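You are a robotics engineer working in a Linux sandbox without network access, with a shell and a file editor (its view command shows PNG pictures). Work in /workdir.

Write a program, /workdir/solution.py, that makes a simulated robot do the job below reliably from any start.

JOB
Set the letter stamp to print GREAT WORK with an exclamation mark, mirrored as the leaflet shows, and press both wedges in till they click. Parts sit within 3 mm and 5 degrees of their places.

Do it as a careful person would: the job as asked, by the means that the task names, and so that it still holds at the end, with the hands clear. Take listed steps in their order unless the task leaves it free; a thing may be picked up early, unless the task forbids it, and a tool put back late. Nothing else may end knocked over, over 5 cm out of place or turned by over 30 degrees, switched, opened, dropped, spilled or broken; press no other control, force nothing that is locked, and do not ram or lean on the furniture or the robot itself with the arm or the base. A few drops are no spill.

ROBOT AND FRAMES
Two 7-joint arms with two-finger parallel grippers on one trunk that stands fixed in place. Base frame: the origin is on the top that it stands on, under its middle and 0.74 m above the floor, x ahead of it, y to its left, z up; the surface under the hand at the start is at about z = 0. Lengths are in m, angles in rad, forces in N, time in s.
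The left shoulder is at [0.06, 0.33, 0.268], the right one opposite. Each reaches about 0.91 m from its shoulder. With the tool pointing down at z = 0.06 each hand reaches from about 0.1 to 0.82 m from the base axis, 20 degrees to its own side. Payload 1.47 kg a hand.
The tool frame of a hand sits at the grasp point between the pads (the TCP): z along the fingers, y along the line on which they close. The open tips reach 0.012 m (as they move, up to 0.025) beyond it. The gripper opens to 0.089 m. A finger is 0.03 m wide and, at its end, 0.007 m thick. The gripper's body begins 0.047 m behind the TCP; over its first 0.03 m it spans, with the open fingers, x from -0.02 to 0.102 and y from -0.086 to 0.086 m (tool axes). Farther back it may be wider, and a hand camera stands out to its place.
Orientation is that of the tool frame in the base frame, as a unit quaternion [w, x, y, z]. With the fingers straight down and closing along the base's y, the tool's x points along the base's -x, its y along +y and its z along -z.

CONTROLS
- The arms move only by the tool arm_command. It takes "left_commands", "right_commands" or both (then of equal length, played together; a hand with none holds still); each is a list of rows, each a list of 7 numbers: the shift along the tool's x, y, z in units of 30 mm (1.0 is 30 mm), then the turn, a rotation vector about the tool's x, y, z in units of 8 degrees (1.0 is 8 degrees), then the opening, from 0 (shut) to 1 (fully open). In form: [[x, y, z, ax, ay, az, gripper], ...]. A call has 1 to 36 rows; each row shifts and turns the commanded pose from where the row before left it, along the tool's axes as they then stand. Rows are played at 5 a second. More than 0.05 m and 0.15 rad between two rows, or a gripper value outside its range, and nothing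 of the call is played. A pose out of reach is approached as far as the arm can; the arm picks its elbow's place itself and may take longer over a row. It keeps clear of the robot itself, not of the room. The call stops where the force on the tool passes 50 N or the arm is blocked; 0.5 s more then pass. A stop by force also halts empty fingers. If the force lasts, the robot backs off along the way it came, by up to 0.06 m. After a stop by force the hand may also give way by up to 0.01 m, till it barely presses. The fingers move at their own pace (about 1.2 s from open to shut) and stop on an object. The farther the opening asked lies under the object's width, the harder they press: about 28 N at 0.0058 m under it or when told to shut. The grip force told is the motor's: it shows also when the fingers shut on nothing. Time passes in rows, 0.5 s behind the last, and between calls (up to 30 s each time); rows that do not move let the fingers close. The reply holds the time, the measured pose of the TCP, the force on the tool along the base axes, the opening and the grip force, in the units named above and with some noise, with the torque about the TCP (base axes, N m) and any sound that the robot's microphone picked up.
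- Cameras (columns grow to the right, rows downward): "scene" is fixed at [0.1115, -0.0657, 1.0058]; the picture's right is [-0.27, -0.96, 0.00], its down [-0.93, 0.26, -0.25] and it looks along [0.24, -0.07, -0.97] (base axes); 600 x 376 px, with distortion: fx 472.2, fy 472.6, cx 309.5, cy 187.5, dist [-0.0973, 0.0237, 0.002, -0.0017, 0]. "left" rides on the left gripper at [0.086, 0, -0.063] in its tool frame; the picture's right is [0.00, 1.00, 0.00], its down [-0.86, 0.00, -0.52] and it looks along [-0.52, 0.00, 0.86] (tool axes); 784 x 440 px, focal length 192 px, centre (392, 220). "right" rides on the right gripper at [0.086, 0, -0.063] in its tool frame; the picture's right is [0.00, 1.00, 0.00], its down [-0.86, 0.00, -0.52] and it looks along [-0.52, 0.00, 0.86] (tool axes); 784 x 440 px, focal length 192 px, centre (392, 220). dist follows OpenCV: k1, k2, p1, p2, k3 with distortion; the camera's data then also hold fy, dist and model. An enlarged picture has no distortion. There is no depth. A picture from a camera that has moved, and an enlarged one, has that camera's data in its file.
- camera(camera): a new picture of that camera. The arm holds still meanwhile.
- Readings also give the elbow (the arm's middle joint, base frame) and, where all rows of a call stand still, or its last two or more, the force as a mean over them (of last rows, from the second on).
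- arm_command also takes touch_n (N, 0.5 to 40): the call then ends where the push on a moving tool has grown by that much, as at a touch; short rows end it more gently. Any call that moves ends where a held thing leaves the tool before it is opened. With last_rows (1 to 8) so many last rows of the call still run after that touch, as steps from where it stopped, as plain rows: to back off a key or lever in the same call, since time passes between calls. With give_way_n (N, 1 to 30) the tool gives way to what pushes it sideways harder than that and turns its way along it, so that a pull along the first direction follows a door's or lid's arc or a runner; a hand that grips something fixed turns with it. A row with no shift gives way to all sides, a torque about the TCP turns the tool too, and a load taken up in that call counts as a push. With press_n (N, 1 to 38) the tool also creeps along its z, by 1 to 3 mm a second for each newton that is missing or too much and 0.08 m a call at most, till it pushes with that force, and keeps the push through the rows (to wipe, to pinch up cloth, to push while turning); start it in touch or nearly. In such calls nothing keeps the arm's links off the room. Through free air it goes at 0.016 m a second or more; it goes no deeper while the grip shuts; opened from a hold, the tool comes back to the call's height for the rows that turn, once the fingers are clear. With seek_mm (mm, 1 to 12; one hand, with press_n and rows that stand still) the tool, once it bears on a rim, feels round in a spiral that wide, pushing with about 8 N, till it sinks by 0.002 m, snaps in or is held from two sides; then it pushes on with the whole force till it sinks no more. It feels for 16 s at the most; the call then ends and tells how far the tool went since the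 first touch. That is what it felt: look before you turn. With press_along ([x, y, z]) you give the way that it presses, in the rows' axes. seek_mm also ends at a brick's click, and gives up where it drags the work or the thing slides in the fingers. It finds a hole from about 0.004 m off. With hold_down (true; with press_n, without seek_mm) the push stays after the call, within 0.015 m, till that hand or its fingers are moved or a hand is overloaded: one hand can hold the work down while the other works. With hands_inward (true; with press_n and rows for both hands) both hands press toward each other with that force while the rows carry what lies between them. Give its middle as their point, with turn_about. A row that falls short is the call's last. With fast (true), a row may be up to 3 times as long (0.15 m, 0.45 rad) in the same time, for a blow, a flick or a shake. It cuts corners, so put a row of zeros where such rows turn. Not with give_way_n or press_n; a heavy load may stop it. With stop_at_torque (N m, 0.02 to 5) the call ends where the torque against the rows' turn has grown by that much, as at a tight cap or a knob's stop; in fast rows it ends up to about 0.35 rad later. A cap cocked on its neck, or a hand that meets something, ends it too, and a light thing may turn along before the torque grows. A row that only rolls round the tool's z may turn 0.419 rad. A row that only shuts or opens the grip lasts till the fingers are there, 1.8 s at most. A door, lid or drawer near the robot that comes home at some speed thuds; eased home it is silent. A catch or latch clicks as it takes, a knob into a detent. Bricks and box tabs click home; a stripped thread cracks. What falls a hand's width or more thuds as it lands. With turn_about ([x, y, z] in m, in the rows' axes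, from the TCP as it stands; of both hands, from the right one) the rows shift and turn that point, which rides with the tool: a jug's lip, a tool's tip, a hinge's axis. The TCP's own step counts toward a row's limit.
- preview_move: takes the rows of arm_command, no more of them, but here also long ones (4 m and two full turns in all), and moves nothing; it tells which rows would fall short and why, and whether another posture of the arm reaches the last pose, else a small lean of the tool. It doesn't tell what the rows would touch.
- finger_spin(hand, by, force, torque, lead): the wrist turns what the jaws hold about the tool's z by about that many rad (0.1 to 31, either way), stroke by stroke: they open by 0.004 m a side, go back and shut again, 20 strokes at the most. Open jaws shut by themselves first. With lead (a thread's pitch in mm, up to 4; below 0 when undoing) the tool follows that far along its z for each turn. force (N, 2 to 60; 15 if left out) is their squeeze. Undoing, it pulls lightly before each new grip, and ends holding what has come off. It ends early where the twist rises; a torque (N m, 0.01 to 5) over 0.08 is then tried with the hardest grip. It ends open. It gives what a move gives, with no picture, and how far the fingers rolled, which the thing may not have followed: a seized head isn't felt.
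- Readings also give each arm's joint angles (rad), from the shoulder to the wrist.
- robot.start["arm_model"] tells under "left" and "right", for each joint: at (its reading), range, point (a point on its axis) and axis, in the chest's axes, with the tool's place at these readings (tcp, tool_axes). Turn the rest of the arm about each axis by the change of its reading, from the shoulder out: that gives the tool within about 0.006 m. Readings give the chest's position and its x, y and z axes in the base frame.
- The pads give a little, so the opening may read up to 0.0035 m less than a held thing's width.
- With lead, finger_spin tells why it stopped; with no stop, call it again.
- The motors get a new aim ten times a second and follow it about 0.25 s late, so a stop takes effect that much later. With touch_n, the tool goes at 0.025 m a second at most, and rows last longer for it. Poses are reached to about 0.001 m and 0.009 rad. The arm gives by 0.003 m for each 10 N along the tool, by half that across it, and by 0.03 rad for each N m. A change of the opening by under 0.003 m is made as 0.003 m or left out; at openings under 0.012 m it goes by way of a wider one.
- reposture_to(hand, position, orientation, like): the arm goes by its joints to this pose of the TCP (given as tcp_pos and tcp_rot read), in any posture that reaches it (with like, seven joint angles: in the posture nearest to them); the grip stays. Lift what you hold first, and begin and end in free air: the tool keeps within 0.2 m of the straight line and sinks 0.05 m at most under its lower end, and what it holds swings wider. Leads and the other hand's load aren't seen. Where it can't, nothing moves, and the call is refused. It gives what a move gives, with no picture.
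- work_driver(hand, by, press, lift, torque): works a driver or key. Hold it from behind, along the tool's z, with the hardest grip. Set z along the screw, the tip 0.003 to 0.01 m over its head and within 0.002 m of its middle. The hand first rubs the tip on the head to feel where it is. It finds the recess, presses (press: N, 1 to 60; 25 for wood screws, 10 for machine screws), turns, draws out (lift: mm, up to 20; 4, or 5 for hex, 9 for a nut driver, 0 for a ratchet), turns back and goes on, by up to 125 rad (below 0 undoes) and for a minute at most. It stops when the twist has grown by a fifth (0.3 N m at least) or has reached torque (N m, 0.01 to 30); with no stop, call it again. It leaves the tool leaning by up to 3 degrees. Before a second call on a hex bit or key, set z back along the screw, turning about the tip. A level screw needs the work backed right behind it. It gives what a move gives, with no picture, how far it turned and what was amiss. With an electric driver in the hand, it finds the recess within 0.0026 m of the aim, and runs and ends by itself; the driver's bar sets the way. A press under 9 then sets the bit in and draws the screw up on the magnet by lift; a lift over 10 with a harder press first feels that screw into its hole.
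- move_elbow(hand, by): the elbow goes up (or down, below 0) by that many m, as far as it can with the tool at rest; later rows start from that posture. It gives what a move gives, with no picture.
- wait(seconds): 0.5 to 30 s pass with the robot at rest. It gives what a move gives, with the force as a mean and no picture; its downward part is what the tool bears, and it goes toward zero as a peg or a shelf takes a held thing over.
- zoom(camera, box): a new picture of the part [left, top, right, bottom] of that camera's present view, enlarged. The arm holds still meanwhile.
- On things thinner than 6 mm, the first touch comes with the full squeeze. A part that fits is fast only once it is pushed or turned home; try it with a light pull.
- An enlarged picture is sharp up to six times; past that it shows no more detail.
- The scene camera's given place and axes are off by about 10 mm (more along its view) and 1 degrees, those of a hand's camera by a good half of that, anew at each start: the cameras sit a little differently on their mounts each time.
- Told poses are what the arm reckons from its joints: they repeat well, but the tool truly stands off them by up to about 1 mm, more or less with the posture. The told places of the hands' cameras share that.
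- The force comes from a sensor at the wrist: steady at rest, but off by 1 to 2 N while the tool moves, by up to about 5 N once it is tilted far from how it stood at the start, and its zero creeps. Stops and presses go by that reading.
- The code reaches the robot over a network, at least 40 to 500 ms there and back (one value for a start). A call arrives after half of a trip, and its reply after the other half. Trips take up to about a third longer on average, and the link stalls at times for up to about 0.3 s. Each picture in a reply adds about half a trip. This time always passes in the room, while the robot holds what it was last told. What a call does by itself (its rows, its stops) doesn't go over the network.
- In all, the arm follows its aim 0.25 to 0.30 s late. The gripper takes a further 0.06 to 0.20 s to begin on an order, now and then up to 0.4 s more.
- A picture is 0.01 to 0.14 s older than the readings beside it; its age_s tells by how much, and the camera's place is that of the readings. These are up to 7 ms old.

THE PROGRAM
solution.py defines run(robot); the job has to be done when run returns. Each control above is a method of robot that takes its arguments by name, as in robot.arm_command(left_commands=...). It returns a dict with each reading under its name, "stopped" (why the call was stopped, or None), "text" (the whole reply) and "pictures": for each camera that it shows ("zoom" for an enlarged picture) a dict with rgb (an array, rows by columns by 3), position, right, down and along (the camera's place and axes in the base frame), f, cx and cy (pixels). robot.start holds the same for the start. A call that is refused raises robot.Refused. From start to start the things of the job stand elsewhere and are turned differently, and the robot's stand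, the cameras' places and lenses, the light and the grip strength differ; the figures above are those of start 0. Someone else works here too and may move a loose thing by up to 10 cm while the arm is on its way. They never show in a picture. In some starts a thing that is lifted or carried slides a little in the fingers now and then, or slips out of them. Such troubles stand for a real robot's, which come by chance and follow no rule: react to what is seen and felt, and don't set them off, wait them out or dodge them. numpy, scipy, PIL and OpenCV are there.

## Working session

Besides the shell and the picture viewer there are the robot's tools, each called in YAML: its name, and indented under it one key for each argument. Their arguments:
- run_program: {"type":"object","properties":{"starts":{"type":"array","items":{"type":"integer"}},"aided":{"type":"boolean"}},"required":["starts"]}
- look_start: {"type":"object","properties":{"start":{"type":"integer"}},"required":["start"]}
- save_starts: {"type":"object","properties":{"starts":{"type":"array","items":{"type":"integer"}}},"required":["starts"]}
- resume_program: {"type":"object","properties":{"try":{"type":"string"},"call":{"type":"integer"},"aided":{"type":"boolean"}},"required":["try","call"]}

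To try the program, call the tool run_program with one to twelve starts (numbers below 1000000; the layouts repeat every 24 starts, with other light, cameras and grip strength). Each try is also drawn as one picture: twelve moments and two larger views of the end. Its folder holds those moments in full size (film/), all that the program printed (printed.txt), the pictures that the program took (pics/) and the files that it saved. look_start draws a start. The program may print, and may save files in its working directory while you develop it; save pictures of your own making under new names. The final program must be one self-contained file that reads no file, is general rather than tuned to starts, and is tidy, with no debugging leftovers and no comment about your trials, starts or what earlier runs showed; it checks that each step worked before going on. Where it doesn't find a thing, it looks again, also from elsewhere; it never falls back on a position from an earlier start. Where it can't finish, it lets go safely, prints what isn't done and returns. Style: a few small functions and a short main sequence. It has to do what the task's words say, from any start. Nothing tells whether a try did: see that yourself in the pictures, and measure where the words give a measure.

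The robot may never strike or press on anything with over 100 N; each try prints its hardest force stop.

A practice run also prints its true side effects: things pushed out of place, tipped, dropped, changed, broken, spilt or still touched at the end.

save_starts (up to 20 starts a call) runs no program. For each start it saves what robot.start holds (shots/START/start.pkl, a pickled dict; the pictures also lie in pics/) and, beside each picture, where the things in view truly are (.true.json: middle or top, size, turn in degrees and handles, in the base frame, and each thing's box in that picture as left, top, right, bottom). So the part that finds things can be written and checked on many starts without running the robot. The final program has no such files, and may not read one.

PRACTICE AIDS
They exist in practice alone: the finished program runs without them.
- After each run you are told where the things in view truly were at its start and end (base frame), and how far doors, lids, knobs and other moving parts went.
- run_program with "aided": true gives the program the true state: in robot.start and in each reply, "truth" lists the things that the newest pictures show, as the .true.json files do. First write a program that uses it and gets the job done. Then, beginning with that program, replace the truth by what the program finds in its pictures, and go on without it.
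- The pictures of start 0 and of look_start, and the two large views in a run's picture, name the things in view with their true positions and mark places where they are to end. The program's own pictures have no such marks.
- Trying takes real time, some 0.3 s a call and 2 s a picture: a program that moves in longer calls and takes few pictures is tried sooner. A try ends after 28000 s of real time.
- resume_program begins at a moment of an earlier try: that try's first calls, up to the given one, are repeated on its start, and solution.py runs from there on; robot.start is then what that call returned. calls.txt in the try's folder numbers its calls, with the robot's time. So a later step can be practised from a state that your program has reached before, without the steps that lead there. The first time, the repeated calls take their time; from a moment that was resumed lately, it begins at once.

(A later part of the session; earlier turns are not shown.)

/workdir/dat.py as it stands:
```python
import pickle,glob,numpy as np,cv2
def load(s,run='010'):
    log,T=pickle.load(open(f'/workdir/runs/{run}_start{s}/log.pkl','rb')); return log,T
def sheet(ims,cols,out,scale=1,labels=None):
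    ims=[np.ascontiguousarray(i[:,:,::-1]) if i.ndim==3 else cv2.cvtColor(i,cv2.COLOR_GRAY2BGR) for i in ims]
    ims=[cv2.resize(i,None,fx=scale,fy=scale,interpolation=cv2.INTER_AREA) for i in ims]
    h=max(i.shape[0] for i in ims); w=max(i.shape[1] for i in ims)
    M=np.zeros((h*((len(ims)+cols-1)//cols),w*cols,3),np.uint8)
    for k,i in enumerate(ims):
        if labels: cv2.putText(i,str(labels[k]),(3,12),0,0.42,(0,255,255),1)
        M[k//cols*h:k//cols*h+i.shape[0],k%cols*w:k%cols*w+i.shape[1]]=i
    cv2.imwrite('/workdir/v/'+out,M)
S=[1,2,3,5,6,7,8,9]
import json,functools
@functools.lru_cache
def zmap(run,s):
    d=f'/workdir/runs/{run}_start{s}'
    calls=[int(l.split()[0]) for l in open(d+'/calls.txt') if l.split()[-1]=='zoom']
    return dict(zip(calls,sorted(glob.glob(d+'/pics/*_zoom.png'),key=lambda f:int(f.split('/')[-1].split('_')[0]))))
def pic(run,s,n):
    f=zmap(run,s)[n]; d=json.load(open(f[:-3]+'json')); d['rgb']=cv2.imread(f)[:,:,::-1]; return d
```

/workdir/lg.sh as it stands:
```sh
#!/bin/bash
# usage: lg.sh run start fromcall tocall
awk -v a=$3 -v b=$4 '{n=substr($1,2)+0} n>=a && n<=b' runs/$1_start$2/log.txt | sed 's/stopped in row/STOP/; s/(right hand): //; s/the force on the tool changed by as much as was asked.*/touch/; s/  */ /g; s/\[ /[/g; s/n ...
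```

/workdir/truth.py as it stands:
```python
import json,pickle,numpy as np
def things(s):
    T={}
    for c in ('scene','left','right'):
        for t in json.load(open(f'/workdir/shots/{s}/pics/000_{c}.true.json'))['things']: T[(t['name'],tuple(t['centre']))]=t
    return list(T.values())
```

```bash
cd /workdir && ./lg.sh 012 4 358 375 230; ./lg.sh 012 4 410 425 230; ls runs/012_start4/ | grep "o04[12]"
```

```text
[358 t485] best_fit ! 3 [314.98 -70.02 24.57 -89.83 -0.89 -0.02] moved [0.24 -0.17 -0.18 -0.01 -0.89 -0.02] q0.69 TRUE exclamation mark block [314. -69. 26.] yaw -90.0 tilt 0
[358 t485] >> install wedge
[359 t485] plan 1 0.0s [320. -150. 280. -100. -0.] [316.69 -90.69]
[360 t488] arm_ 7 [318.8 -149.4 279.8 -99.66 -0.07] w31.8 F [0.2 -0.1 -0.5] M [0.03 0.04 0. ] 
[361 t489] repo 0 {'hand': 'right'} [319.8 -149.4 279.9 -100.14 -0.15] w31.8 F [-0.1 -0.1 -0.5] M [0.03 0. 0.01] 
[361 t489] plan 0 0.0s None 
[361 t489] >> fetch wedge
[362 t489] plan 36 0.2s [262.37 113.06 30.71 196.65 22. ] [300.79 -62.31]
[362 t489] >> pick wedge
[363 t497] arm_ 36 [266.7 92.2 95.6 173.94 20.41] w36.6 F [0.7 -0.2 -0.4] M [0.03 0.07 -0.01] 
[364 t498] arm_ 3 [261.7 112.9 80.3 196.76 22.14] w36.6 F [0. -0.2 -0.2] M [0.04 -0.02 0.01] 
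[365 t498] recognise [275.14 116.88 6.7 ] None 
[365 t498] TROUBLE in pick the wedge is not where it was
[365 t498] TROUBLE in fetch the wedge is not where it was
[366 t498] plan 1 0.0s [320. -150. 280. 150. -0.] [281.58 25.38]
[367 t501] arm_ 10 [319.7 -150.2 280. 150.09 0.02] w36.6 F [-0.1 0.2 -0.4] M [-0.03 -0.01 0. ] 
[368 t503] repo 0 {'hand': 'right'} [319.8 -149.4 279.9 150.09 -0.03] w36.6 F [0.1 -0.2 -0.4] M [0.03 0.02 0. ] 
[368 t503] plan 0 0.0s None 
[368 t503] >> fetch wedge
[369 t503] plan 36 0.2s [369.32 -373.29 30.71 140.26 22. ] [336.44 -224.43]
[369 t503] >> pick wedge
[370 t506] arm_ 9 [369.5 -372.9 80.6 140.07 21.77] w36.6 F [0.6 -0.2 -0.4] M [0.01 0.07 -0.01] 
[371 t506] recognise [379.57 -381.81 6.7 ] ('wedge', ([377.65, -382.11, 6.7 , 139.91, 90. , 0. ])) TRUE locking wedge [378. -382. 7.] yaw -40.0 tilt 90
[372 t507] arm_ 1 [367. -373.3 62.5 140.07 21.77] w36.6 F [0.3 -0.3 -0.9] M [0.02 0.03 0. ] 
[373 t509] arm_ 7 {'touch_n': 8} [367.4 -373.4 31. 140.07 21.77] w36.6 F [0.3 -0.2 -1.2] M [0. 0.01 0. ] 
[374 t511] arm_ 2 [367.4 -373.4 31. 140.07 21.77] w23.7 F [0.3 -0.1 -0.5] M [0. 0.02 0. ] 
[375 t512] arm_ 3 [366.9 -372.7 81.2 139.55 22.17] w23.7 F [0.4 -0.2 -0.8] M [0. 0.04 -0.01] 
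[375 t512] >> put_down
[410 t560] arm_ 7 [355.7 -44.1 110.5 -89.6 0.16] w0.0 F [-0.1 0. -0.5] M [0. 0. 0.] 
[410 t560] >> install wedge
[411 t560] plan 1 0.0s [320. -150. 280. -99.01 -0. ] [344.33 -79.39]
[412 t562] arm_ 7 [320.4 -149.8 280.6 -98.76 -0.15] w0.0 F [0. -0.2 -0.4] M [0.02 0. 0.01] 
[413 t563] repo 0 {'hand': 'right'} [319.7 -149.4 280. -99.08 -0.1 ] w0.0 F [-0.1 -0.2 -0.2] M [0.02 -0.01 -0.01] 
[414 t566] repo 0 {'hand': 'right'} [304.8 -179.8 304. 0.25 -28.02] w0.0 F [-0.2 0.1 -0.7] M [-0.01 -0.07 -0.02] 
[416 t566] recognise [277.43 108.29 15. ] ('wedge', ([275.63, 116.61, 6.7 , -163.32, 90. , 0. ])) TRUE locking wedge [275. 118. 7.] yaw 16.0 tilt 90
[416 t566] leaflet [513.52 -152.05 0. -91.5 0. 0. ] 0.51
[417 t568] repo 0 {'hand': 'right'} [320.1 -149.8 279.8 3.09 -0. ] w0.0 F [-0.5 -0.4 -0.4] M [0.06 -0.03 0.01] 
[417 t568] plan 0 0.0s None 
[417 t568] >> fetch wedge
[418 t568] plan 36 0.1s [262.87 112.78 30.71 196.68 22. ] [300.96 -62.41]
[418 t568] >> pick wedge
[419 t575] arm_ 27 [262.9 113.2 80.3 196.71 22.1 ] w36.6 F [0. -0.1 -0.4] M [0.02 -0.01 0.01] 
[420 t575] recognise [275.63 116.61 6.7 ] None 
[420 t575] TROUBLE in pick the wedge is not where it was
[420 t575] TROUBLE in fetch the wedge is not where it was
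[421 t575] plan 1 0.0s [320. -150. 280. 150. -0.] [281.91 25.19]
[422 t578] arm_ 10 [319.9 -150.3 280.3 149.87 -0.06] w36.6 F [-0.1 -0.2 -0.7] M [0.05 0. 0.01] 
[423 t579] repo 0 {'hand': 'right'} [320.1 -149.9 280.4 149.87 -0.03] w36.6 F [0.1 -0.1 -0.2] M [0.02 0.02 0.01] 
[424 t583] repo 0 {'hand': 'right'} [304.7 -179.4 303.8 0.06 -27.77] w36.6 F [0.2 -0.1 -0.3] M [0.02 0.01 0. ] 
o0416_rec.jpg
o0420_rec.jpg
o0426_rec.jpg
```

```bash
cd /workdir && ./lg.sh 012 7 183 225 240
```

```text
[183 t281] repo 0 {'hand': 'right'} [319.7 -149.8 280. -99.98 0.09] w31.9 F [0.2 -0.1 0.3] M [0.01 0.02 -0.01] 
[183 t281] plan 2 0.0s None 
[183 t281] >> fetch W
[184 t281] plan 36 0.1s [232.38 -308.9 30.71 -148.29 -22. ] [290.79 -202.97]
[184 t281] >> pick W
[185 t284] arm_ 9 [232.2 -308.3 80.3 -148.16 -21.91] w36.7 F [0. 0.1 0.4] M [0.02 0.02 -0.02] 
[186 t284] recognise [224.44 -313.8 12.5 ] ('W', ([223.77, -314.92, 12.5 , 31.21, 0. , 0. ])) TRUE letter w block [224. -315. 14.] yaw 32.0 tilt 0
[187 t286] arm_ 1 [231.3 -309.7 62.8 -148.74 -22.1 ] w36.7 F [0. -0.2 0.4] M [0.06 0. -0.02] 
[188 t288] arm_ 7 {'touch_n': 8} [232.2 -309.6 30.8 -148.65 -22.13] w36.7 F [0.1 -0.1 0.4] M [0.04 0.03 -0.02] 
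[189 t290] arm_ 2 [232. -309.6 30.8 -148.65 -22.13] w23.9 F [0. -0.3 0.6] M [0.09 0.01 -0.04] 
[190 t291] arm_ 3 [232.2 -309.8 81.3 -148.66 -22.02] w23.9 F [0.1 -0.5 0.4] M [0.1 0. -0.04] 
[190 t291] >> put_down
[191 t291] best_fit W 1 [223.85 -314.83 62.38 31.13 0.61 0.1 ] moved [-0.41 -0.07 -0.25 -0.01 0.64 0.06] q0.92 TRUE letter w block [224. -315. 64.] yaw 31.0 tilt 0
[192 t291] plan 612 0.2s [428.62 -295.29 31.16 -150. -21.48] [297.37 -305.15]
[193 t294] arm_ 9 [395.5 -297.9 89.1 -149.79 -21.87] w0.0 F [0.1 -0.6 0.2] M [0.11 0.03 -0.04] STOP 8 the held thing left the tool; the commanded pose is now the measured one
[194 t295] arm_ 2 [395.7 -297.9 89. -149.79 -21.87] w0.0 F [-0.2 -0.1 0.3] M [0.04 -0.03 0. ] 
[194 t295] TROUBLE in put_down the W slipped out
[194 t295] TROUBLE in fetch the W slipped out
[195 t295] plan 1 0.0s [320. -150. 280. -100. -0.] [370.33 -248.6 ]
[196 t298] arm_ 10 [319.9 -149.8 280.1 -99.9 -0.01] w0.0 F [0.1 0.2 0.1] M [-0.02 0. 0. ] 
[197 t299] repo 0 {'hand': 'right'} [320. -149.9 280. -99.98 -0.01] w0.0 F [0.1 0. -0.1] M [-0.01 0.01 0. ] 
[198 t301] repo 0 {'hand': 'right'} [304.8 -180.2 303.8 0.32 -28.13] w0.0 F [-0.3 0. -0.1] M [-0.01 -0.09 -0.01] 
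[200 t301] recognise [406.62 -302.65 15. ] None 
[200 t301] recognise [406.62 -302.65 15. ] ('W', ([404.13, -297.78, 13.7 , 24.59, 90. , 0. ])) TRUE letter w block [405. -297. 14.] yaw -164.0 tilt 90
[200 t301] leaflet [466.07 -35.63 0. -89. 0. 0. ] 0.52
[201 t301] plan 24 0.1s [404.03 -309.89 113.97 -90. -0. ] [338.11 -223.47]
[202 t308] arm_ 13 [403.5 -310.2 113.4 -90. 0.16] w0.0 F [-0.1 0.2 0.2] M [-0.04 -0.02 0. ] 
[204 t308] plan 24 0.1s [416.24 -297.92 113.97 0. -0. ] [408.1 -305.9]
[205 t311] arm_ 13 [415.8 -297.8 113.9 0.11 -0.11] w0.0 F [-0.1 0. -0.1] M [0.01 -0.03 -0.01] 
[207 t311] plan 24 0.1s [404.28 -285.67 113.97 90. -0. ] [412.25 -293.84]
[208 t315] arm_ 13 [404. -285.8 113.7 89.84 -0.08] w0.0 F [0.1 0.1 -0.1] M [-0.01 0. -0.01] 
[210 t315] plan 24 0.2s [392.24 -295.53 113.97 170. -0. ] [400.26 -288.96]
[211 t319] arm_ 13 [391.8 -295.9 113.8 169.9 -0.01] w0.0 F [-0.1 0.1 -0.1] M [-0.01 -0.02 -0.02] 
[212 t319] recognise [404.13 -297.78 13.7 ] ('W', ([403.78, -297.97, 13.7 , 24.57, 90. , 0. ])) TRUE letter w block [405. -297. 14.] yaw -164.0 tilt 90
[213 t319] plan 1 0.0s [320. -150. 280. 150. -0.] [368.16 -247.02]
[214 t324] arm_ 7 [319.1 -150. 280. 150.2 -0.14] w0.0 F [0. -0.1 -0.5] M [0.02 -0.02 0. ] 
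[215 t325] repo 0 {'hand': 'right'} [319.7 -150. 280.4 150.2 -0.14] w0.0 F [-0.1 -0.2 -0.2] M [0.03 -0.03 -0.02] 
[215 t325] plan 0 0.0s None 
[215 t325] >> fetch W
[216 t325] plan 36 0.2s [403.78 -297.97 26.9 114.57 -0. ] [347.93 -199.32]
[216 t325] >> pick W
[217 t328] arm_ 9 [404.3 -298.3 76.2 114.4 0.06] w38.9 F [0.4 0. 0.2] M [0.01 0.01 -0.01] 
[218 t328] recognise [403.78 -297.97 13.7 ] ('W', ([403.89, -296.8 , 13.7 , 23.42, 90. , 0. ])) TRUE letter w block [405. -297. 14.] yaw -164.0 tilt 90
[219 t330] arm_ 1 [403.8 -296.4 58.9 113.41 0.1 ] w38.9 F [-0.1 -0.1 -0.3] M [0.02 -0.04 -0.01] 
[220 t332] arm_ 7 {'touch_n': 8} [404.4 -297.3 26.5 113.41 0.16] w38.9 F [0. -0.1 0. ] M [0.02 -0.01 -0.02] 
[221 t334] arm_ 2 [404.3 -297.3 26.6 113.41 0.16] w27.5 F [-0.2 -0.3 0.2] M [0.05 -0.04 -0.02] 
[222 t336] arm_ 2 [404.3 -297.3 26.5 113.41 0.16] w39.3 F [-0.2 -0.3 -0.2] M [0.05 -0.05 -0.02] 
[223 t337] arm_ 3 [403.7 -297.2 76.7 113.41 0.19] w39.3 F [-0.3 -0.4 -0.5] M [0.07 -0.06 -0.01] 
[223 t337] TROUBLE in pick the fingers did not close on the W
[223 t337] TROUBLE in fetch the fingers did not close on the W
[224 t337] plan 1 0.0s [320. -150. 280. 142.6 -0. ] [375.93 -247.86]
[225 t340] arm_ 10 [319.6 -150.4 279.7 142.55 0.14] w39.3 F [0.1 -0.1 -0.1] M [0.01 0.01 -0.01] 
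```

```bash
cd /workdir && cat ov.py && python3 ov.py 012 4 416 420 && cp v/m1.png v/a.png && python3 ov.py 012 7 200 212 218 
```

```text
import sys,glob,cv2
from dat import sheet
run,s=sys.argv[1:3]; fs=[f for n in sys.argv[3:] for f in sorted(glob.glob(f'/workdir/runs/{run}_start{s}/o{int(n):04d}_*.jpg'))]
sheet([cv2.imread(f)[:,:,::-1] for f in fs],2 if len(fs)<5 else 3,'m1.png',1 if len(fs)<5 else .75,labels=[f.split('/')[-1] for f in fs])
```

View /workdir/v/a.png

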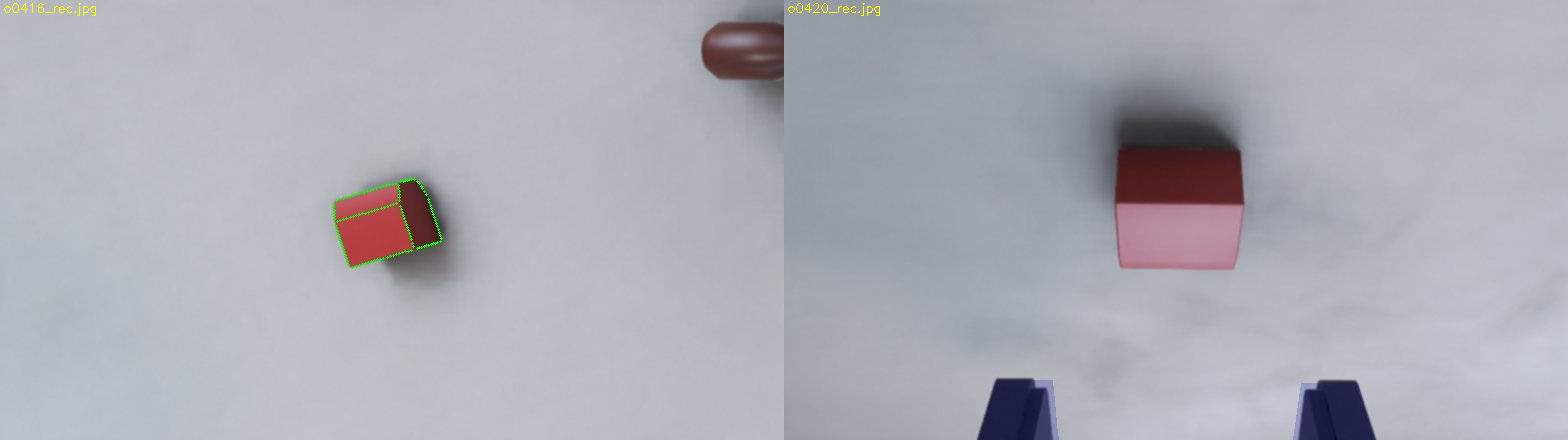

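View /workdir/v/m1.png

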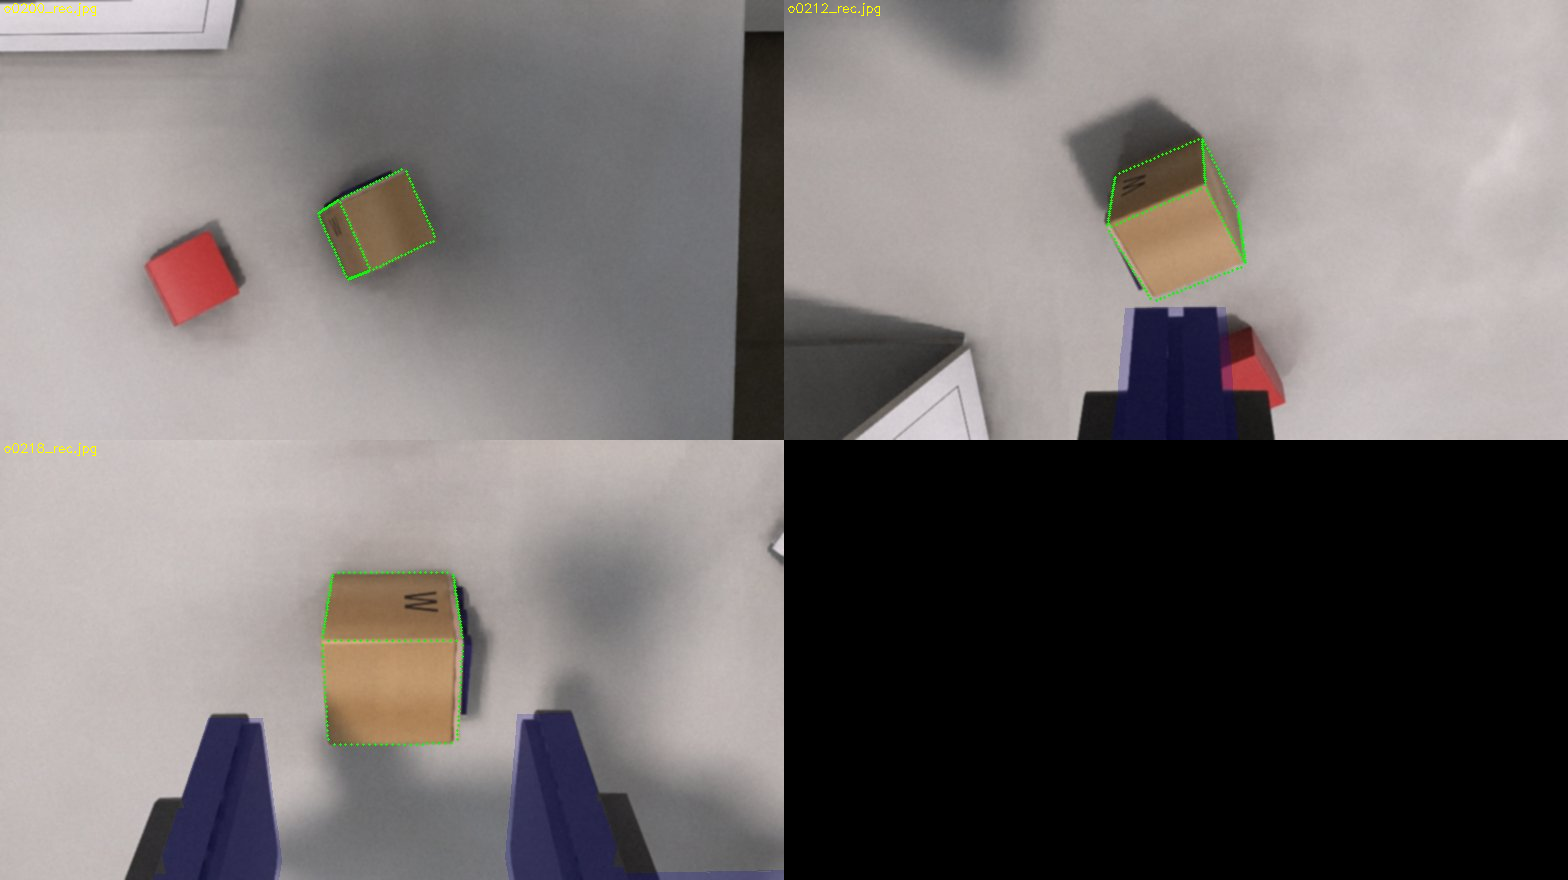

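```bash
cd /workdir && ./lg.sh 012 5 66 100 215 | grep -v "repo\|plan 1 \|leaflet"; ./lg.sh 012 5 246 262 215 | grep -v "repo\|plan 1 \|leaflet"
```

```text
[66 t132] arm_ 18 [446.3 -476.1 90.7 -179.43 -0.12] w37.2 F [0.2 -0.2 0.2] M [0.01 0.03 0.01] 
[67 t132] recognise [450.7 -475.69 12.5 ] ('G', ([450.01, -476.52, 12.5 , 1.55, 0. , 0. ])) TRUE letter g block [451. -476. 14.] yaw 1.0 tilt 0
[68 t135] arm_ 1 [445.4 -476.7 72.7 -178.28 -0. ] w37.2 F [0.3 -0.1 0.1] M [0.01 0.05 0.01] 
[69 t137] arm_ 7 {'touch_n': 8} [445.7 -476.5 40.5 -178.28 -0. ] w37.2 F [0.4 -0.2 0.5] M [0.02 0.06 0. ] 
[70 t139] arm_ 2 [445.9 -476.7 40.9 -178.28 0.11] w23.9 F [0.3 -0.2 0.5] M [0. 0.04 0. ] 
[71 t141] arm_ 3 [445. -476.6 90.9 -178.28 -0. ] w23.9 F [0.2 0. -0.1] M [-0.02 0.02 0. ] 
[71 t141] >> set_in_frame G
[73 t143] arm_ 36 [435.5 -463.4 90.4 -148.57 -0.03] w0.0 F [0. 0. -0.4] M [-0.01 0. 0.01] STOP 5 the held thing left the tool; the commanded pose is now the measured one
[74 t145] arm_ 2 [436. -463.3 90.7 -148.68 -0.03] w0.0 F [0.1 -0.1 -0.2] M [0. 0.01 0.01] 
[74 t145] TROUBLE in set_in_frame the G slipped out
[76 t148] arm_ 10 [319.8 -149.5 280.6 -94.3 -0.09] w0.0 F [0.4 -0.1 -0.1] M [0.01 0.05 0.01] 
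[80 t152] recognise [446.85 -472.55 15. ] ('G', ([449.52, -485. , 12.5 , 3.31, 0. , 0. ])) TRUE letter g block [450. -485. 14.] yaw 3.0 tilt 0
[82 t157] plan 2 0.1s [445.23 -485.25 40.6 -176.69 -0. ] [361.74 -261.75]
[82 t157] >> pick G
[83 t163] arm_ 24 [445.4 -485.9 90.7 -177.02 0.11] w36.9 F [0. -0.3 0.1] M [0.04 -0.01 0.01] 
[84 t163] recognise [449.52 -485. 12.5 ] ('G', ([448.78, -485.41, 12.5 , 4.25, 0. , 0. ])) TRUE letter g block [450. -485. 14.] yaw 3.0 tilt 0
[85 t166] arm_ 1 [444.2 -485.6 72. -175.76 -0.11] w36.9 F [-0.1 -0.3 -0.1] M [0.04 -0.01 0.01] 
[86 t168] arm_ 7 {'touch_n': 8} [444.5 -485.8 40.5 -175.76 -0.11] w36.9 F [0.5 -0.6 -0.1] M [0.07 0.05 0.02] 
[87 t170] arm_ 2 [444.1 -485.6 40.7 -175.76 -0.11] w23.9 F [0.4 -0.2 0.5] M [0.03 0.05 0.01] 
[88 t172] arm_ 3 [443.6 -485.6 90.2 -175.76 -0.11] w23.9 F [0.1 -0.6 0. ] M [0.09 0.02 0. ] 
[88 t172] >> set_in_frame G
[90 t175] arm_ 36 [423.6 -455.7 90.7 -114.91 -0.06] w0.0 F [0.1 -0.2 0.1] M [0.02 0.02 0. ] STOP 9 the held thing left the tool; the commanded pose is now the measured one
[91 t177] arm_ 2 [423.6 -455.9 90.6 -115. -0.06] w0.0 F [0.2 -0.3 0.3] M [0.04 0.03 0. ] 
[91 t177] TROUBLE in set_in_frame the G slipped out
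[93 t180] arm_ 10 [319. -149.5 280.1 -61.18 -0. ] w0.0 F [0.3 -0.1 0. ] M [0. 0.04 0.01] 
[97 t184] recognise [427.38 -447.65 15. ] ('G', ([432.19, -459.07, 12.5 , 48.34, 0. , 0. ])) TRUE letter g block [432. -460. 14.] yaw 48.0 tilt 0
[99 t189] plan 2 0.1s [429.33 -462.29 40.6 48.34 0. ] [356.44 -254.1 ]
[99 t189] >> pick G
[100 t193] arm_ 9 [429.3 -461.6 90.6 48.16 -0.26] w36.9 F [0.6 -0.2 -0.2] M [0.02 0.09 0.01] 
[246 t451] arm_ 7 {'touch_n': 8} [323.8 -104.1 39.8 30.49 -0. ] w36.9 F [0.3 -0.7 0.2] M [0.1 0.05 0.01] 
[247 t453] arm_ 2 [323.9 -104. 40.1 30.49 -0.11] w23.9 F [0.4 -0.5 0.5] M [0.07 0.05 0.01] 
[248 t454] arm_ 3 [323.7 -104. 90.6 30.49 -0.14] w23.9 F [0.4 -0.5 -0.1] M [0.08 0.05 0. ] 
[248 t454] >> set_in_frame T
[250 t456] arm_ 18 [332.7 -149.2 90.5 -3.09 -0.11] w0.0 F [0.4 -0.5 0.5] M [0.06 0.05 0. ] STOP 6 the held thing left the tool; the commanded pose is now the measured one
[251 t458] arm_ 2 [332.7 -149.2 90.5 -3.09 -0.22] w0.0 F [0.1 -0.4 0.4] M [0.05 0.01 0. ] 
[251 t458] TROUBLE in set_in_frame the T slipped out
[253 t461] arm_ 7 [319.3 -150.9 280.3 -2.18 -0.11] w0.0 F [0.5 -0.6 0.3] M [0.09 0.08 0.01] 
[257 t464] recognise [330.77 -83.6 15. ] None 
[257 t464] recognise [330.77 -83.6 15. ] ('T', ([329.99, -83.29, 10.2 , 155.43, 90. , 0. ])) TRUE letter t block [329. -83. 11.] yaw -23.0 tilt 90
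[258 t464] plan 24 0.1s [329.89 -95.52 110.39 -90. -0. ] [313.45 -151.97]
[259 t471] arm_ 13 [330. -95.9 110.5 -90.32 -0.24] w0.0 F [0.5 -0.4 -0.2] M [0.06 0.08 0.02] 
[261 t471] plan 24 0.1s [342.23 -83.38 110.38 0. -0. ] [334. -91.47]
[262 t476] arm_ 13 [342.6 -83.1 110.6 -0.11 -0.23] w0.0 F [0.2 -0.6 0.2] M [0.08 0.03 0.01] 
```

```bash
cd /workdir && f() { ./lg.sh 012 $1 $2 $3 215 | grep -v "repo\|plan 1 \|leaflet\|plan 24"; }; f 10 51 62; f 10 131 150;  f 10 304 345
```

```text
[51 t89] arm_ 7 {'touch_n': 8} [414.6 181.9 27.9 -85.54 0.25] w29.2 F [0. -0.2 -0.1] M [0.03 -0.01 0. ] 
[52 t91] arm_ 2 [414.7 181.8 28. -85.54 0.16] w15.8 F [0. 0. -0.2] M [0.08 -0.02 0. ] 
[53 t92] arm_ 3 [414.8 181.3 79. -85.54 0.16] w0.0 F [0. 0. -0.2] M [0.01 -0.01 0. ] STOP 3 the held thing left the tool; the commanded pose is now the measured one
[54 t94] arm_ 2 [414.8 181.3 79. -85.54 0.16] w0.0 F [-0.1 0. -0.1] M [0. -0.03 0. ] 
[54 t94] TROUBLE in pick the bar slipped out
[56 t97] arm_ 13 [319.5 -150.7 280. -99.82 -0.16] w0.0 F [0.1 0.2 -0.5] M [-0.03 0.01 0. ] 
[131 t208] arm_ 2 [395.7 -118.9 39.2 180.57 -0.12] w24.1 F [0. 0. 0.2] M [0. 0. 0.01] 
[132 t209] arm_ 3 [396.4 -119.3 89.4 180.57 -0. ] w0.0 F [0. 0.2 -0.4] M [-0.02 -0.01 0. ] STOP 3 the held thing left the tool; the commanded pose is now the measured one
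[133 t210] arm_ 2 [396.4 -119.1 89.3 180.57 -0. ] w0.0 F [0. 0.2 -0.4] M [-0.03 0. 0. ] 
[133 t210] TROUBLE in pick the R slipped out
[135 t212] arm_ 7 [319.9 -149.8 280.8 149.73 0.11] w0.0 F [0.2 0.3 -0.3] M [-0.03 0.02 0. ] 
[137 t214] plan 2 0.1s [112.23 -52.43 40.6 213.4 -0. ] [250.74 -117.48]
[137 t214] >> pick R
[138 t216] arm_ 9 [111.5 -52.7 90.5 213.35 -0.18] w36.7 F [0.1 0.1 0. ] M [0. 0.01 0. ] 
[139 t216] recognise [117.07 -49.23 12.5 ] ('R', ([116.1 , -48.77, 12.5 , 34.47, 0. , 0. ])) TRUE letter r block [116. -49. 14.] yaw 34.0 tilt 0
[140 t218] arm_ 1 [110.8 -51.7 73.3 214.55 -0.11] w36.7 F [-0.1 -0.2 0.1] M [0.03 -0.04 0. ] 
[141 t220] arm_ 7 {'touch_n': 8} [110.9 -51.9 41.3 214.55 -0.11] w36.7 F [-0.3 0.4 0. ] M [-0.05 -0.05 0.01] 
[142 t222] arm_ 2 [110.9 -51.9 41.2 214.55 -0.11] w24.1 F [-0.2 0.3 -0.1] M [-0.04 -0.05 0.01] 
[143 t223] arm_ 3 [111. -52.3 91.3 214.55 -0.11] w24.1 F [0. 0.2 -0.5] M [-0.03 -0.02 -0.01] 
[143 t223] >> set_in_frame R
[145 t229] arm_ 25 [305.6 -81.7 91.7 89.92 -0.16] w24.1 F [0.3 0.2 -0.4] M [-0.02 0.04 0. ] 
[146 t229] best_fit frame 1 [285.92 -59.66 11.43 -90.05 0. 0. ] moved [0.19 0.27 0.08 0.03 0. 0. ] q0.91 TRUE letter frame [285. -60. 12.] yaw -90.0 tilt 0
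[146 t229] told-aim [-0.36 -0.02 -0.46 0.06 0.01 0.04]
[147 t229] best_fit R 1 [306.47 -86.21 62.19 -90.19 0.45 -0.1 ] moved [-1.25 0.16 -0.97 -0.05 0.44 -0.02] q0.85 TRUE letter r block [306. -88. 62.] yaw -90.0 tilt 1
[148 t231] arm_ 6 {'touch_n': 6} [308.3 -80.4 69.4 90. 0.41] w24.1 F [0.2 0.4 0. ] M [-0.05 0.03 0. ] 
[149 t233] arm_ 7 {'touch_n': 4} [308.4 -80.1 67.1 90. 0.41] w24.1 F [-0.3 0.1 0.1] M [-0.03 -0.01 0. ] STOP 4 touch
[150 t234] arm_ 2 [308.4 -80.1 67.1 89.84 0.41] w24.1 F [-0.3 0.3 0. ] M [-0.04 -0.02 0. ] 
[304 t452] arm_ 7 {'touch_n': 8} [81.3 148.5 40.5 55.18 -0. ] w36.7 F [0.5 0.4 0.1] M [-0.05 0.06 0. ] 
[305 t454] arm_ 2 [81.4 148.4 40.5 55.18 -0. ] w24.1 F [0.5 0.4 0.3] M [-0.08 0.04 0. ] 
[306 t455] arm_ 3 [81. 148.9 90.8 55.18 -0. ] w24.1 F [0.6 0.5 -0.1] M [-0.06 0.06 -0.01] 
[306 t455] >> set_in_frame O
[308 t458] arm_ 21 [168.5 40.8 90.7 -13.67 0.15] w0.0 F [0.4 0.5 -0.2] M [-0.08 0.04 -0.01] STOP 11 the held thing left the tool; the commanded pose is now the measured one
[309 t458] arm_ 2 [168.6 40.8 90.7 -13.67 0.15] w0.0 F [0.1 0.4 -0.1] M [-0.07 0. 0. ] 
[309 t458] TROUBLE in set_in_frame the O slipped out
[311 t461] arm_ 10 [320. -151.3 279.3 -52.72 0.2 ] w0.0 F [0.2 0.3 -0.1] M [-0.04 0.02 -0.01] 
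[315 t464] recognise [455.48 -437.85 15. ] None 
[315 t464] recognise [455.48 -437.85 15. ] None 
[318 t470] recognise [154.82 45.9 15. ] None 
[318 t470] recognise [154.82 45.9 15. ] ('O', ([156.23, 38.53, 11.7 , -178.43, 0. , -90. ])) TRUE letter o block [155. 39. 12.] yaw 2.0 tilt 90
[320 t481] arm_ 34 [156.4 26.3 111.5 -90. -0. ] w0.0 F [0.5 0.3 -0.2] M [-0.04 0.05 -0.01] 
[323 t484] arm_ 13 [168. 38.4 111.6 -0.11 0.11] w0.0 F [0.6 0.2 0.1] M [-0.03 0.07 0. ] 
[326 t488] arm_ 13 [156.6 50.8 112. 89.84 0.16] w0.0 F [0.3 0.3 -0.2] M [-0.04 0.02 0. ] 
[329 t492] arm_ 13 [170.2 35.5 111.6 170.05 -14.99] w0.0 F [0.8 0.4 -0.2] M [-0.05 0.11 0.02] 
[330 t492] recognise [156.23 38.53 11.7 ] ('O', ([155.86, 39.62, 11.2 , 90.17, -90. , 0. ])) TRUE letter o block [155. 39. 12.] yaw 2.0 tilt 90
[332 t498] arm_ 10 [320. -150.4 280.2 131.48 -0.3 ] w0.0 F [0.5 0.5 -0.4] M [-0.07 0.07 -0.01] 
[333 t500] plan 0 0.0s None 
[333 t500] >> fetch O
[334 t500] plan 36 0.2s [155.86 39.62 26.9 90.17 -0. ] [265.29 -86.79]
[334 t500] >> pick O
[335 t502] arm_ 9 [155.5 40.2 76.9 90.16 0.16] w36.7 F [0.7 0.3 0. ] M [-0.03 0.08 0. ] 
[336 t502] recognise [155.86 39.62 11.2 ] ('O', ([156.18, 40.62, 11.2 , 90.54, -90. , 0. ])) TRUE letter o block [155. 39. 12.] yaw 2.0 tilt 90
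[337 t504] arm_ 1 [156. 40.3 58.6 90.16 0.08] w36.7 F [0.1 0.1 -0.2] M [-0.02 0.01 0. ] 
[338 t506] arm_ 7 {'touch_n': 8} [155.9 40.3 26.2 90.16 0.08] w36.7 F [0.1 0.1 -0.4] M [-0.01 0. 0. ] 
[339 t508] arm_ 2 [156. 40.4 26.8 90.65 0.08] w22.7 F [0.7 0.4 0. ] M [-0.05 0.06 0. ] 
[340 t509] arm_ 3 [155.8 40.4 76.5 90.65 0.08] w22.7 F [0.6 0.4 -0.3] M [-0.05 0.06 0. ] 
[340 t509] >> put_down
[341 t509] best_fit O 1 [155.83 40.45 61.7 -89.46 -88.89 -179.87] moved [0.62 0. 0.1 -0.04 -1.15 0.07] q0.49 TRUE letter o block [155. 39. 62.] yaw 1.0 tilt 90
[341 t509] best_fit O 60 [155.79 42.8 63.58 -90.46 -88.24 -178.91] moved [2.5 0.01 -2.25 -0.01 -1.8 0.03] q0.74 TRUE letter o block [155. 39. 62.] yaw 1.0 tilt 90
[341 t509] plan 0 0.0s None 
[341 t509] TROUBLE in put_down the O could not be taken to a free place
[341 t509] TROUBLE in fetch the O could not be taken to a free place
[341 t509] >> put_down
[342 t509] best_fit O 1 [155.84 42.57 63.43 -90.55 -88.01 -178.79] moved [-0.21 -0. 0.16 -0.01 -0.21 0.03] q0.80 TRUE letter o block [155. 39. 62.] yaw 1.0 tilt 90
[342 t509] plan 0 0.0s None 
[342 t509] TROUBLE in put_down the O could not be taken to a free place
[342 t509] TROUBLE in install the O could not be taken to a free place
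[344 t514] arm_ 10 [320. -150.6 280.8 49.54 0.26] w22.7 F [0.4 0.4 -0.4] M [-0.05 0.05 -0.01] 
```

```bash
cd /workdir && for s in 2 3 5 6 7 8 9 10 11; do echo == $s; grep -B1 "TROUBLE in pick the .* \(is not where\|lies other\)" runs/012_start$s/log.txt | grep -v TROUBLE | sed 's/array//g; s/  */ /g' | cut -c1-200; done; echo; for s in 2 3 4 5 6 7 8 9 10 11; do echo -n "$s: "; grep -A2 ">> is_in_place" runs/012_start$s/log.txt | grep best_fit | sed 's/.*best_fit \([^ ]*\) .* q\([0-9.]*\) .*/\1:\2/' | tr '\n' ' '; echo; done; echo;  for s in 2 3 4 5 6 7 8 9 10 11; do echo -n "$s: "; grep -c "seek_mm" runs/012_start$s/log.txt; done | tr '\n' ' '; grep -h "heard" runs/012_start*/log.txt | grep -v TEXT | sed 's/.*heard/heard/' | sort | uniq -c
```

```text
== 2
[411 t559] recognise [ 149.4 -123.84 6.7 ] ('wedge', ([ 149.81, -124.38, 6.7 , -168.86, 90. , 0. ])) TRUE locking wedge [ 150. -123. 7.] yaw 10.0 tilt 90
== 3
[49 t85] best_fit bar 7 [362. 147.13 6.9 -7.31 0. 0. ] moved [ 3. -0.01 0. -0.01 0. 0. ] q0.60 TRUE line bar [361. 147. 7.] yaw 173.0 tilt 0
== 5
== 6
[396 t615] recognise [ 420.21 -359.98 11.7 ] None 
== 7
== 8
[314 t486] recognise [179.89 29.51 12.5 ] ('R', ([164.2 , 29.07, 12.5 , -14.43, 0. , 0. ])) TRUE letter r block [163. 30. 14.] yaw -14.0 tilt 0
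== 9
[88 t162] recognise [ 449.9 -169.01 12.5 ] None 
--
[363 t610] recognise [239.95 -21.03 11.7 ] None 
== 10
[288 t428] recognise [174.22 143.82 12.5 ] None 
== 11
[70 t109] recognise [ 202.07 -446.55 12.5 ] None 

2: bar:0.53 G:0.76 R:0.73 E:0.72 A:0.69 T:0.65 W:0.70 O:0.62 R:0.63 K:0.69 !:0.66 wedge:0.43 wedge:0.53 
3: bar:0.60 G:0.70 R:0.76 E:0.74 A:0.73 T:0.69 W:0.68 O:0.63 R:0.76 K:0.72 !:0.68 wedge:0.50 wedge:0.45 
4: bar:0.64 G:0.71 R:0.78 E:0.69 A:0.65 T:0.62 W:0.75 O:0.66 R:0.66 K:0.62 !:0.69 wedge:0.52 
5: bar:0.67 G:0.72 R:0.79 E:0.71 A:0.72 T:0.68 W:0.78 O:0.63 R:0.81 K:0.73 !:0.70 wedge:0.55 wedge:0.50 
6: bar:0.69 G:0.78 R:0.67 E:0.64 A:0.78 T:0.69 W:0.77 O:0.70 R:0.70 K:0.63 !:0.65 wedge:0.60 wedge:0.49 
7: bar:0.48 G:0.67 R:0.71 E:0.75 A:0.70 T:0.63 
8: bar:0.59 G:0.74 R:0.65 E:0.63 A:0.62 T:0.61 W:0.87 O:0.70 R:0.67 K:0.63 !:0.80 wedge:0.45 wedge:0.55 
9: bar:0.52 G:0.62 R:0.66 E:0.70 A:0.65 T:0.69 W:0.76 O:0.69 R:0.65 K:0.67 !:0.72 wedge:0.61 wedge:0.57 
10: bar:0.71 G:0.74 R:0.71 E:0.71 A:0.62 T:0.59 W:0.74 
11: bar:0.68 G:0.74 R:0.69 E:0.61 A:0.67 T:0.63 W:0.67 O:0.62 R:0.68 K:0.72 !:0.76 wedge:0.55 wedge:0.55 

2: 0 3: 0 4: 1 5: 0 6: 1 7: 0 8: 1 9: 0 10: 0 11: 1      15 heard: snap
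```

```bash
cd /workdir && cat dat.py off.py mock.py; ls runs/012_start10 | head -8; ls runs/012_start10/pics | head -5; python3 ov.py 012 10 318 330 341
```

```text
import pickle,glob,numpy as np,cv2
def load(s,run='010'):
    log,T=pickle.load(open(f'/workdir/runs/{run}_start{s}/log.pkl','rb')); return log,T
def sheet(ims,cols,out,scale=1,labels=None):
    ims=[np.ascontiguousarray(i[:,:,::-1]) if i.ndim==3 else cv2.cvtColor(i,cv2.COLOR_GRAY2BGR) for i in ims]
    ims=[cv2.resize(i,None,fx=scale,fy=scale,interpolation=cv2.INTER_AREA) for i in ims]
    h=max(i.shape[0] for i in ims); w=max(i.shape[1] for i in ims)
    M=np.zeros((h*((len(ims)+cols-1)//cols),w*cols,3),np.uint8)
    for k,i in enumerate(ims):
        if labels: cv2.putText(i,str(labels[k]),(3,12),0,0.42,(0,255,255),1)
        M[k//cols*h:k//cols*h+i.shape[0],k%cols*w:k%cols*w+i.shape[1]]=i
    cv2.imwrite('/workdir/v/'+out,M)
S=[1,2,3,5,6,7,8,9]
import json,functools
@functools.lru_cache
def zmap(run,s):
    d=f'/workdir/runs/{run}_start{s}'
    calls=[int(l.split()[0]) for l in open(d+'/calls.txt') if l.split()[-1]=='zoom']
    return dict(zip(calls,sorted(glob.glob(d+'/pics/*_zoom.png'),key=lambda f:int(f.split('/')[-1].split('_')[0]))))
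def pic(run,s,n):
    f=zmap(run,s)[n]; d=json.load(open(f[:-3]+'json')); d['rgb']=cv2.imread(f)[:,:,::-1]; return d
import time
from dat import *
G={}
exec(''.join(open(f'/workdir/src/{f}.py').read() for f in('a_geometry','b_kit','c_arm','d_vision','e_parts')),globals())
np.set_printoptions(precision=2,suppress=True,linewidth=200)
LENS = compose(Rotation.from_matrix(np.array([[0,1,0],[-0.8567,0,-0.5158],[-0.5158,0,0.8567]]).T),[86,0,-63])
def views(log,pre,mount=np.eye(4),op=88.8): return [View(p,mount,LENS,op) for tag,p,_,_ in log if tag.startswith(pre)]
def tr(T,name): return [np.array([*np.array(t['centre'])*1000,t['yaw']]) for t in T if t['name']==name]
def overlay(view,things,gain=1.3,hidden=()):
    im=np.clip(view.image*gain,0,255).astype(np.uint8)
    m=view.clear_of(hidden); im[m<.5]=(im[m<.5]*0.6+np.array([0,0,60])).astype(np.uint8)
    for t in things:
        p,_=edge_points(t,view)
        for q in view.project(apply(t.pose,p)): cv2.circle(im,(int(round(q[0])),int(round(q[1]))),0,(0,255,0),1)
    return im
def six(T): return np.r_[T[:3,3],Rotation.from_matrix(T[:3,:3]).as_euler('ZYX',degrees=True)]
import sys,pickle,time,glob
from truth import things
exec(''.join(open(f).read() for f in sorted(glob.glob('/workdir/src/[a-h]_*.py'))),globals())
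np.set_printoptions(precision=1,suppress=True,linewidth=200)
class Fake:
    Refused=KeyError
    def __init__(s,n):
        s.start=pickle.load(open(f'shots/{n}/start.pkl','rb')); s.ch=Chain(s.start); s.q=np.array(s.start['right_joint angles']); s.T=read_tool(s.start); s.w=88.8; s.t=0; s.obj=0
    def rep(s):
        x,y,z,w=Rotation.from_matrix(s.T[:3,:3]).as_quat()
        return {'right_tcp_pos':s.T[:3,3]/1000,'right_tcp_rot':[w,x,y,z],'right_width':max(s.w,s.obj)/1000,'right_joint angles':s.q,'stopped':None,'text':'heard: snap'}
    def arm_command(s,right_commands=(),**k):
        for r in right_commands:
            s.T=s.T@compose(Rotation.from_rotvec(np.array(r[3:6])*8,degrees=True),np.array(r[:3])*30); s.w=r[6]*88.8; s.t+=.2
            q,ok=s.ch.solve(s.q[None],s.T[None],4); s.q=q[0]
            if not ok[0]: s.bad+=1
        s.t+=.8
        return s.rep()
    bad=0
    def preview_move(s,**k): return {'text':''}
    def reposture_to(s,hand,position,orientation,like):
        s.q=np.array(like); w,x,y,z=orientation; s.T=compose(Rotation.from_quat([x,y,z,w]),np.array(position)*1000); s.t+=3; return s.rep()
def look_again(bench,part): return part
def check_hold(b): pass
def check_frame(b): pass
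def is_in_place(b,s): return True
_pick=pick
def pick(b,part,width,route):
    b.arm.robot.obj=width; LOG.append(f'{part.kind}{route[-1][4]:+.0f}'); _pick(b,part,width,route)
_lg=let_go
def let_go(b,play):
    if play==PLAY: LOG.append(f'>{b.arm.aim[:2].round()}{b.arm.aim[4]:+.0f}')
    r=_lg(b,play); b.arm.robot.obj=0; return r
def setup(n):
    R=Fake(n); b=Bench(R); T=things(n)
    for t in T:
        x,y,z=np.array(t['centre'])*1000; nm=t['name']
        if nm=='letter frame': b.frame=resting('frame',x,y,pose(yaw=t['yaw']))
        elif nm=='letter stamp leaflet': b.leaflet=pose(x-94,y,0,-90)
        elif nm=='line bar': b.loose.append(resting('bar',x,y,pose(yaw=t['yaw'])))
        elif nm=='locking wedge': b.loose.append(resting('wedge',x,y,pose(yaw=t['yaw']+180)@pose(pitch=90)))
        elif nm=='exclamation mark block': b.loose.append(resting('!',x,y,pose(yaw=t['yaw'])))
        elif nm.startswith('letter') and nm.endswith('block'): b.loose.append(resting(nm.split()[1].upper(),x,y,pose(yaw=t['yaw'])))
    if b.frame is None: b.frame=resting('frame',*{5:(335,-310),11:(335,-260)}[n],pose(yaw=-90))
    if b.leaflet is None: b.leaflet=pose(518,-346,0,-92)
    b.arm.jump([300,-150,300,0,0]); return R,b
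if __name__=='__main__':
  for n in map(int,sys.argv[1:]):
    R,b=setup(n); LOG=[]; t0=time.time(); miss=b.missing()
    for k in miss: b.wanted.remove([w for w in b.wanted if w.kind==k][0])
    try:
        for slot in list(b.wanted): install(b,slot)
    except Trouble as e: print('FAIL',e)
    print(n,'missing',miss,' '.join(LOG),'bad',R.bad,'t',round(R.t),'cpu',round(time.time()-t0))
calls.txt
film
film.png
log.txt
o0026_rec.jpg
o0027_rec.jpg
o0028_rec.jpg
o0029_rec.jpg
000_left.json
000_left.png
000_right.json
000_right.png
000_scene.json
```

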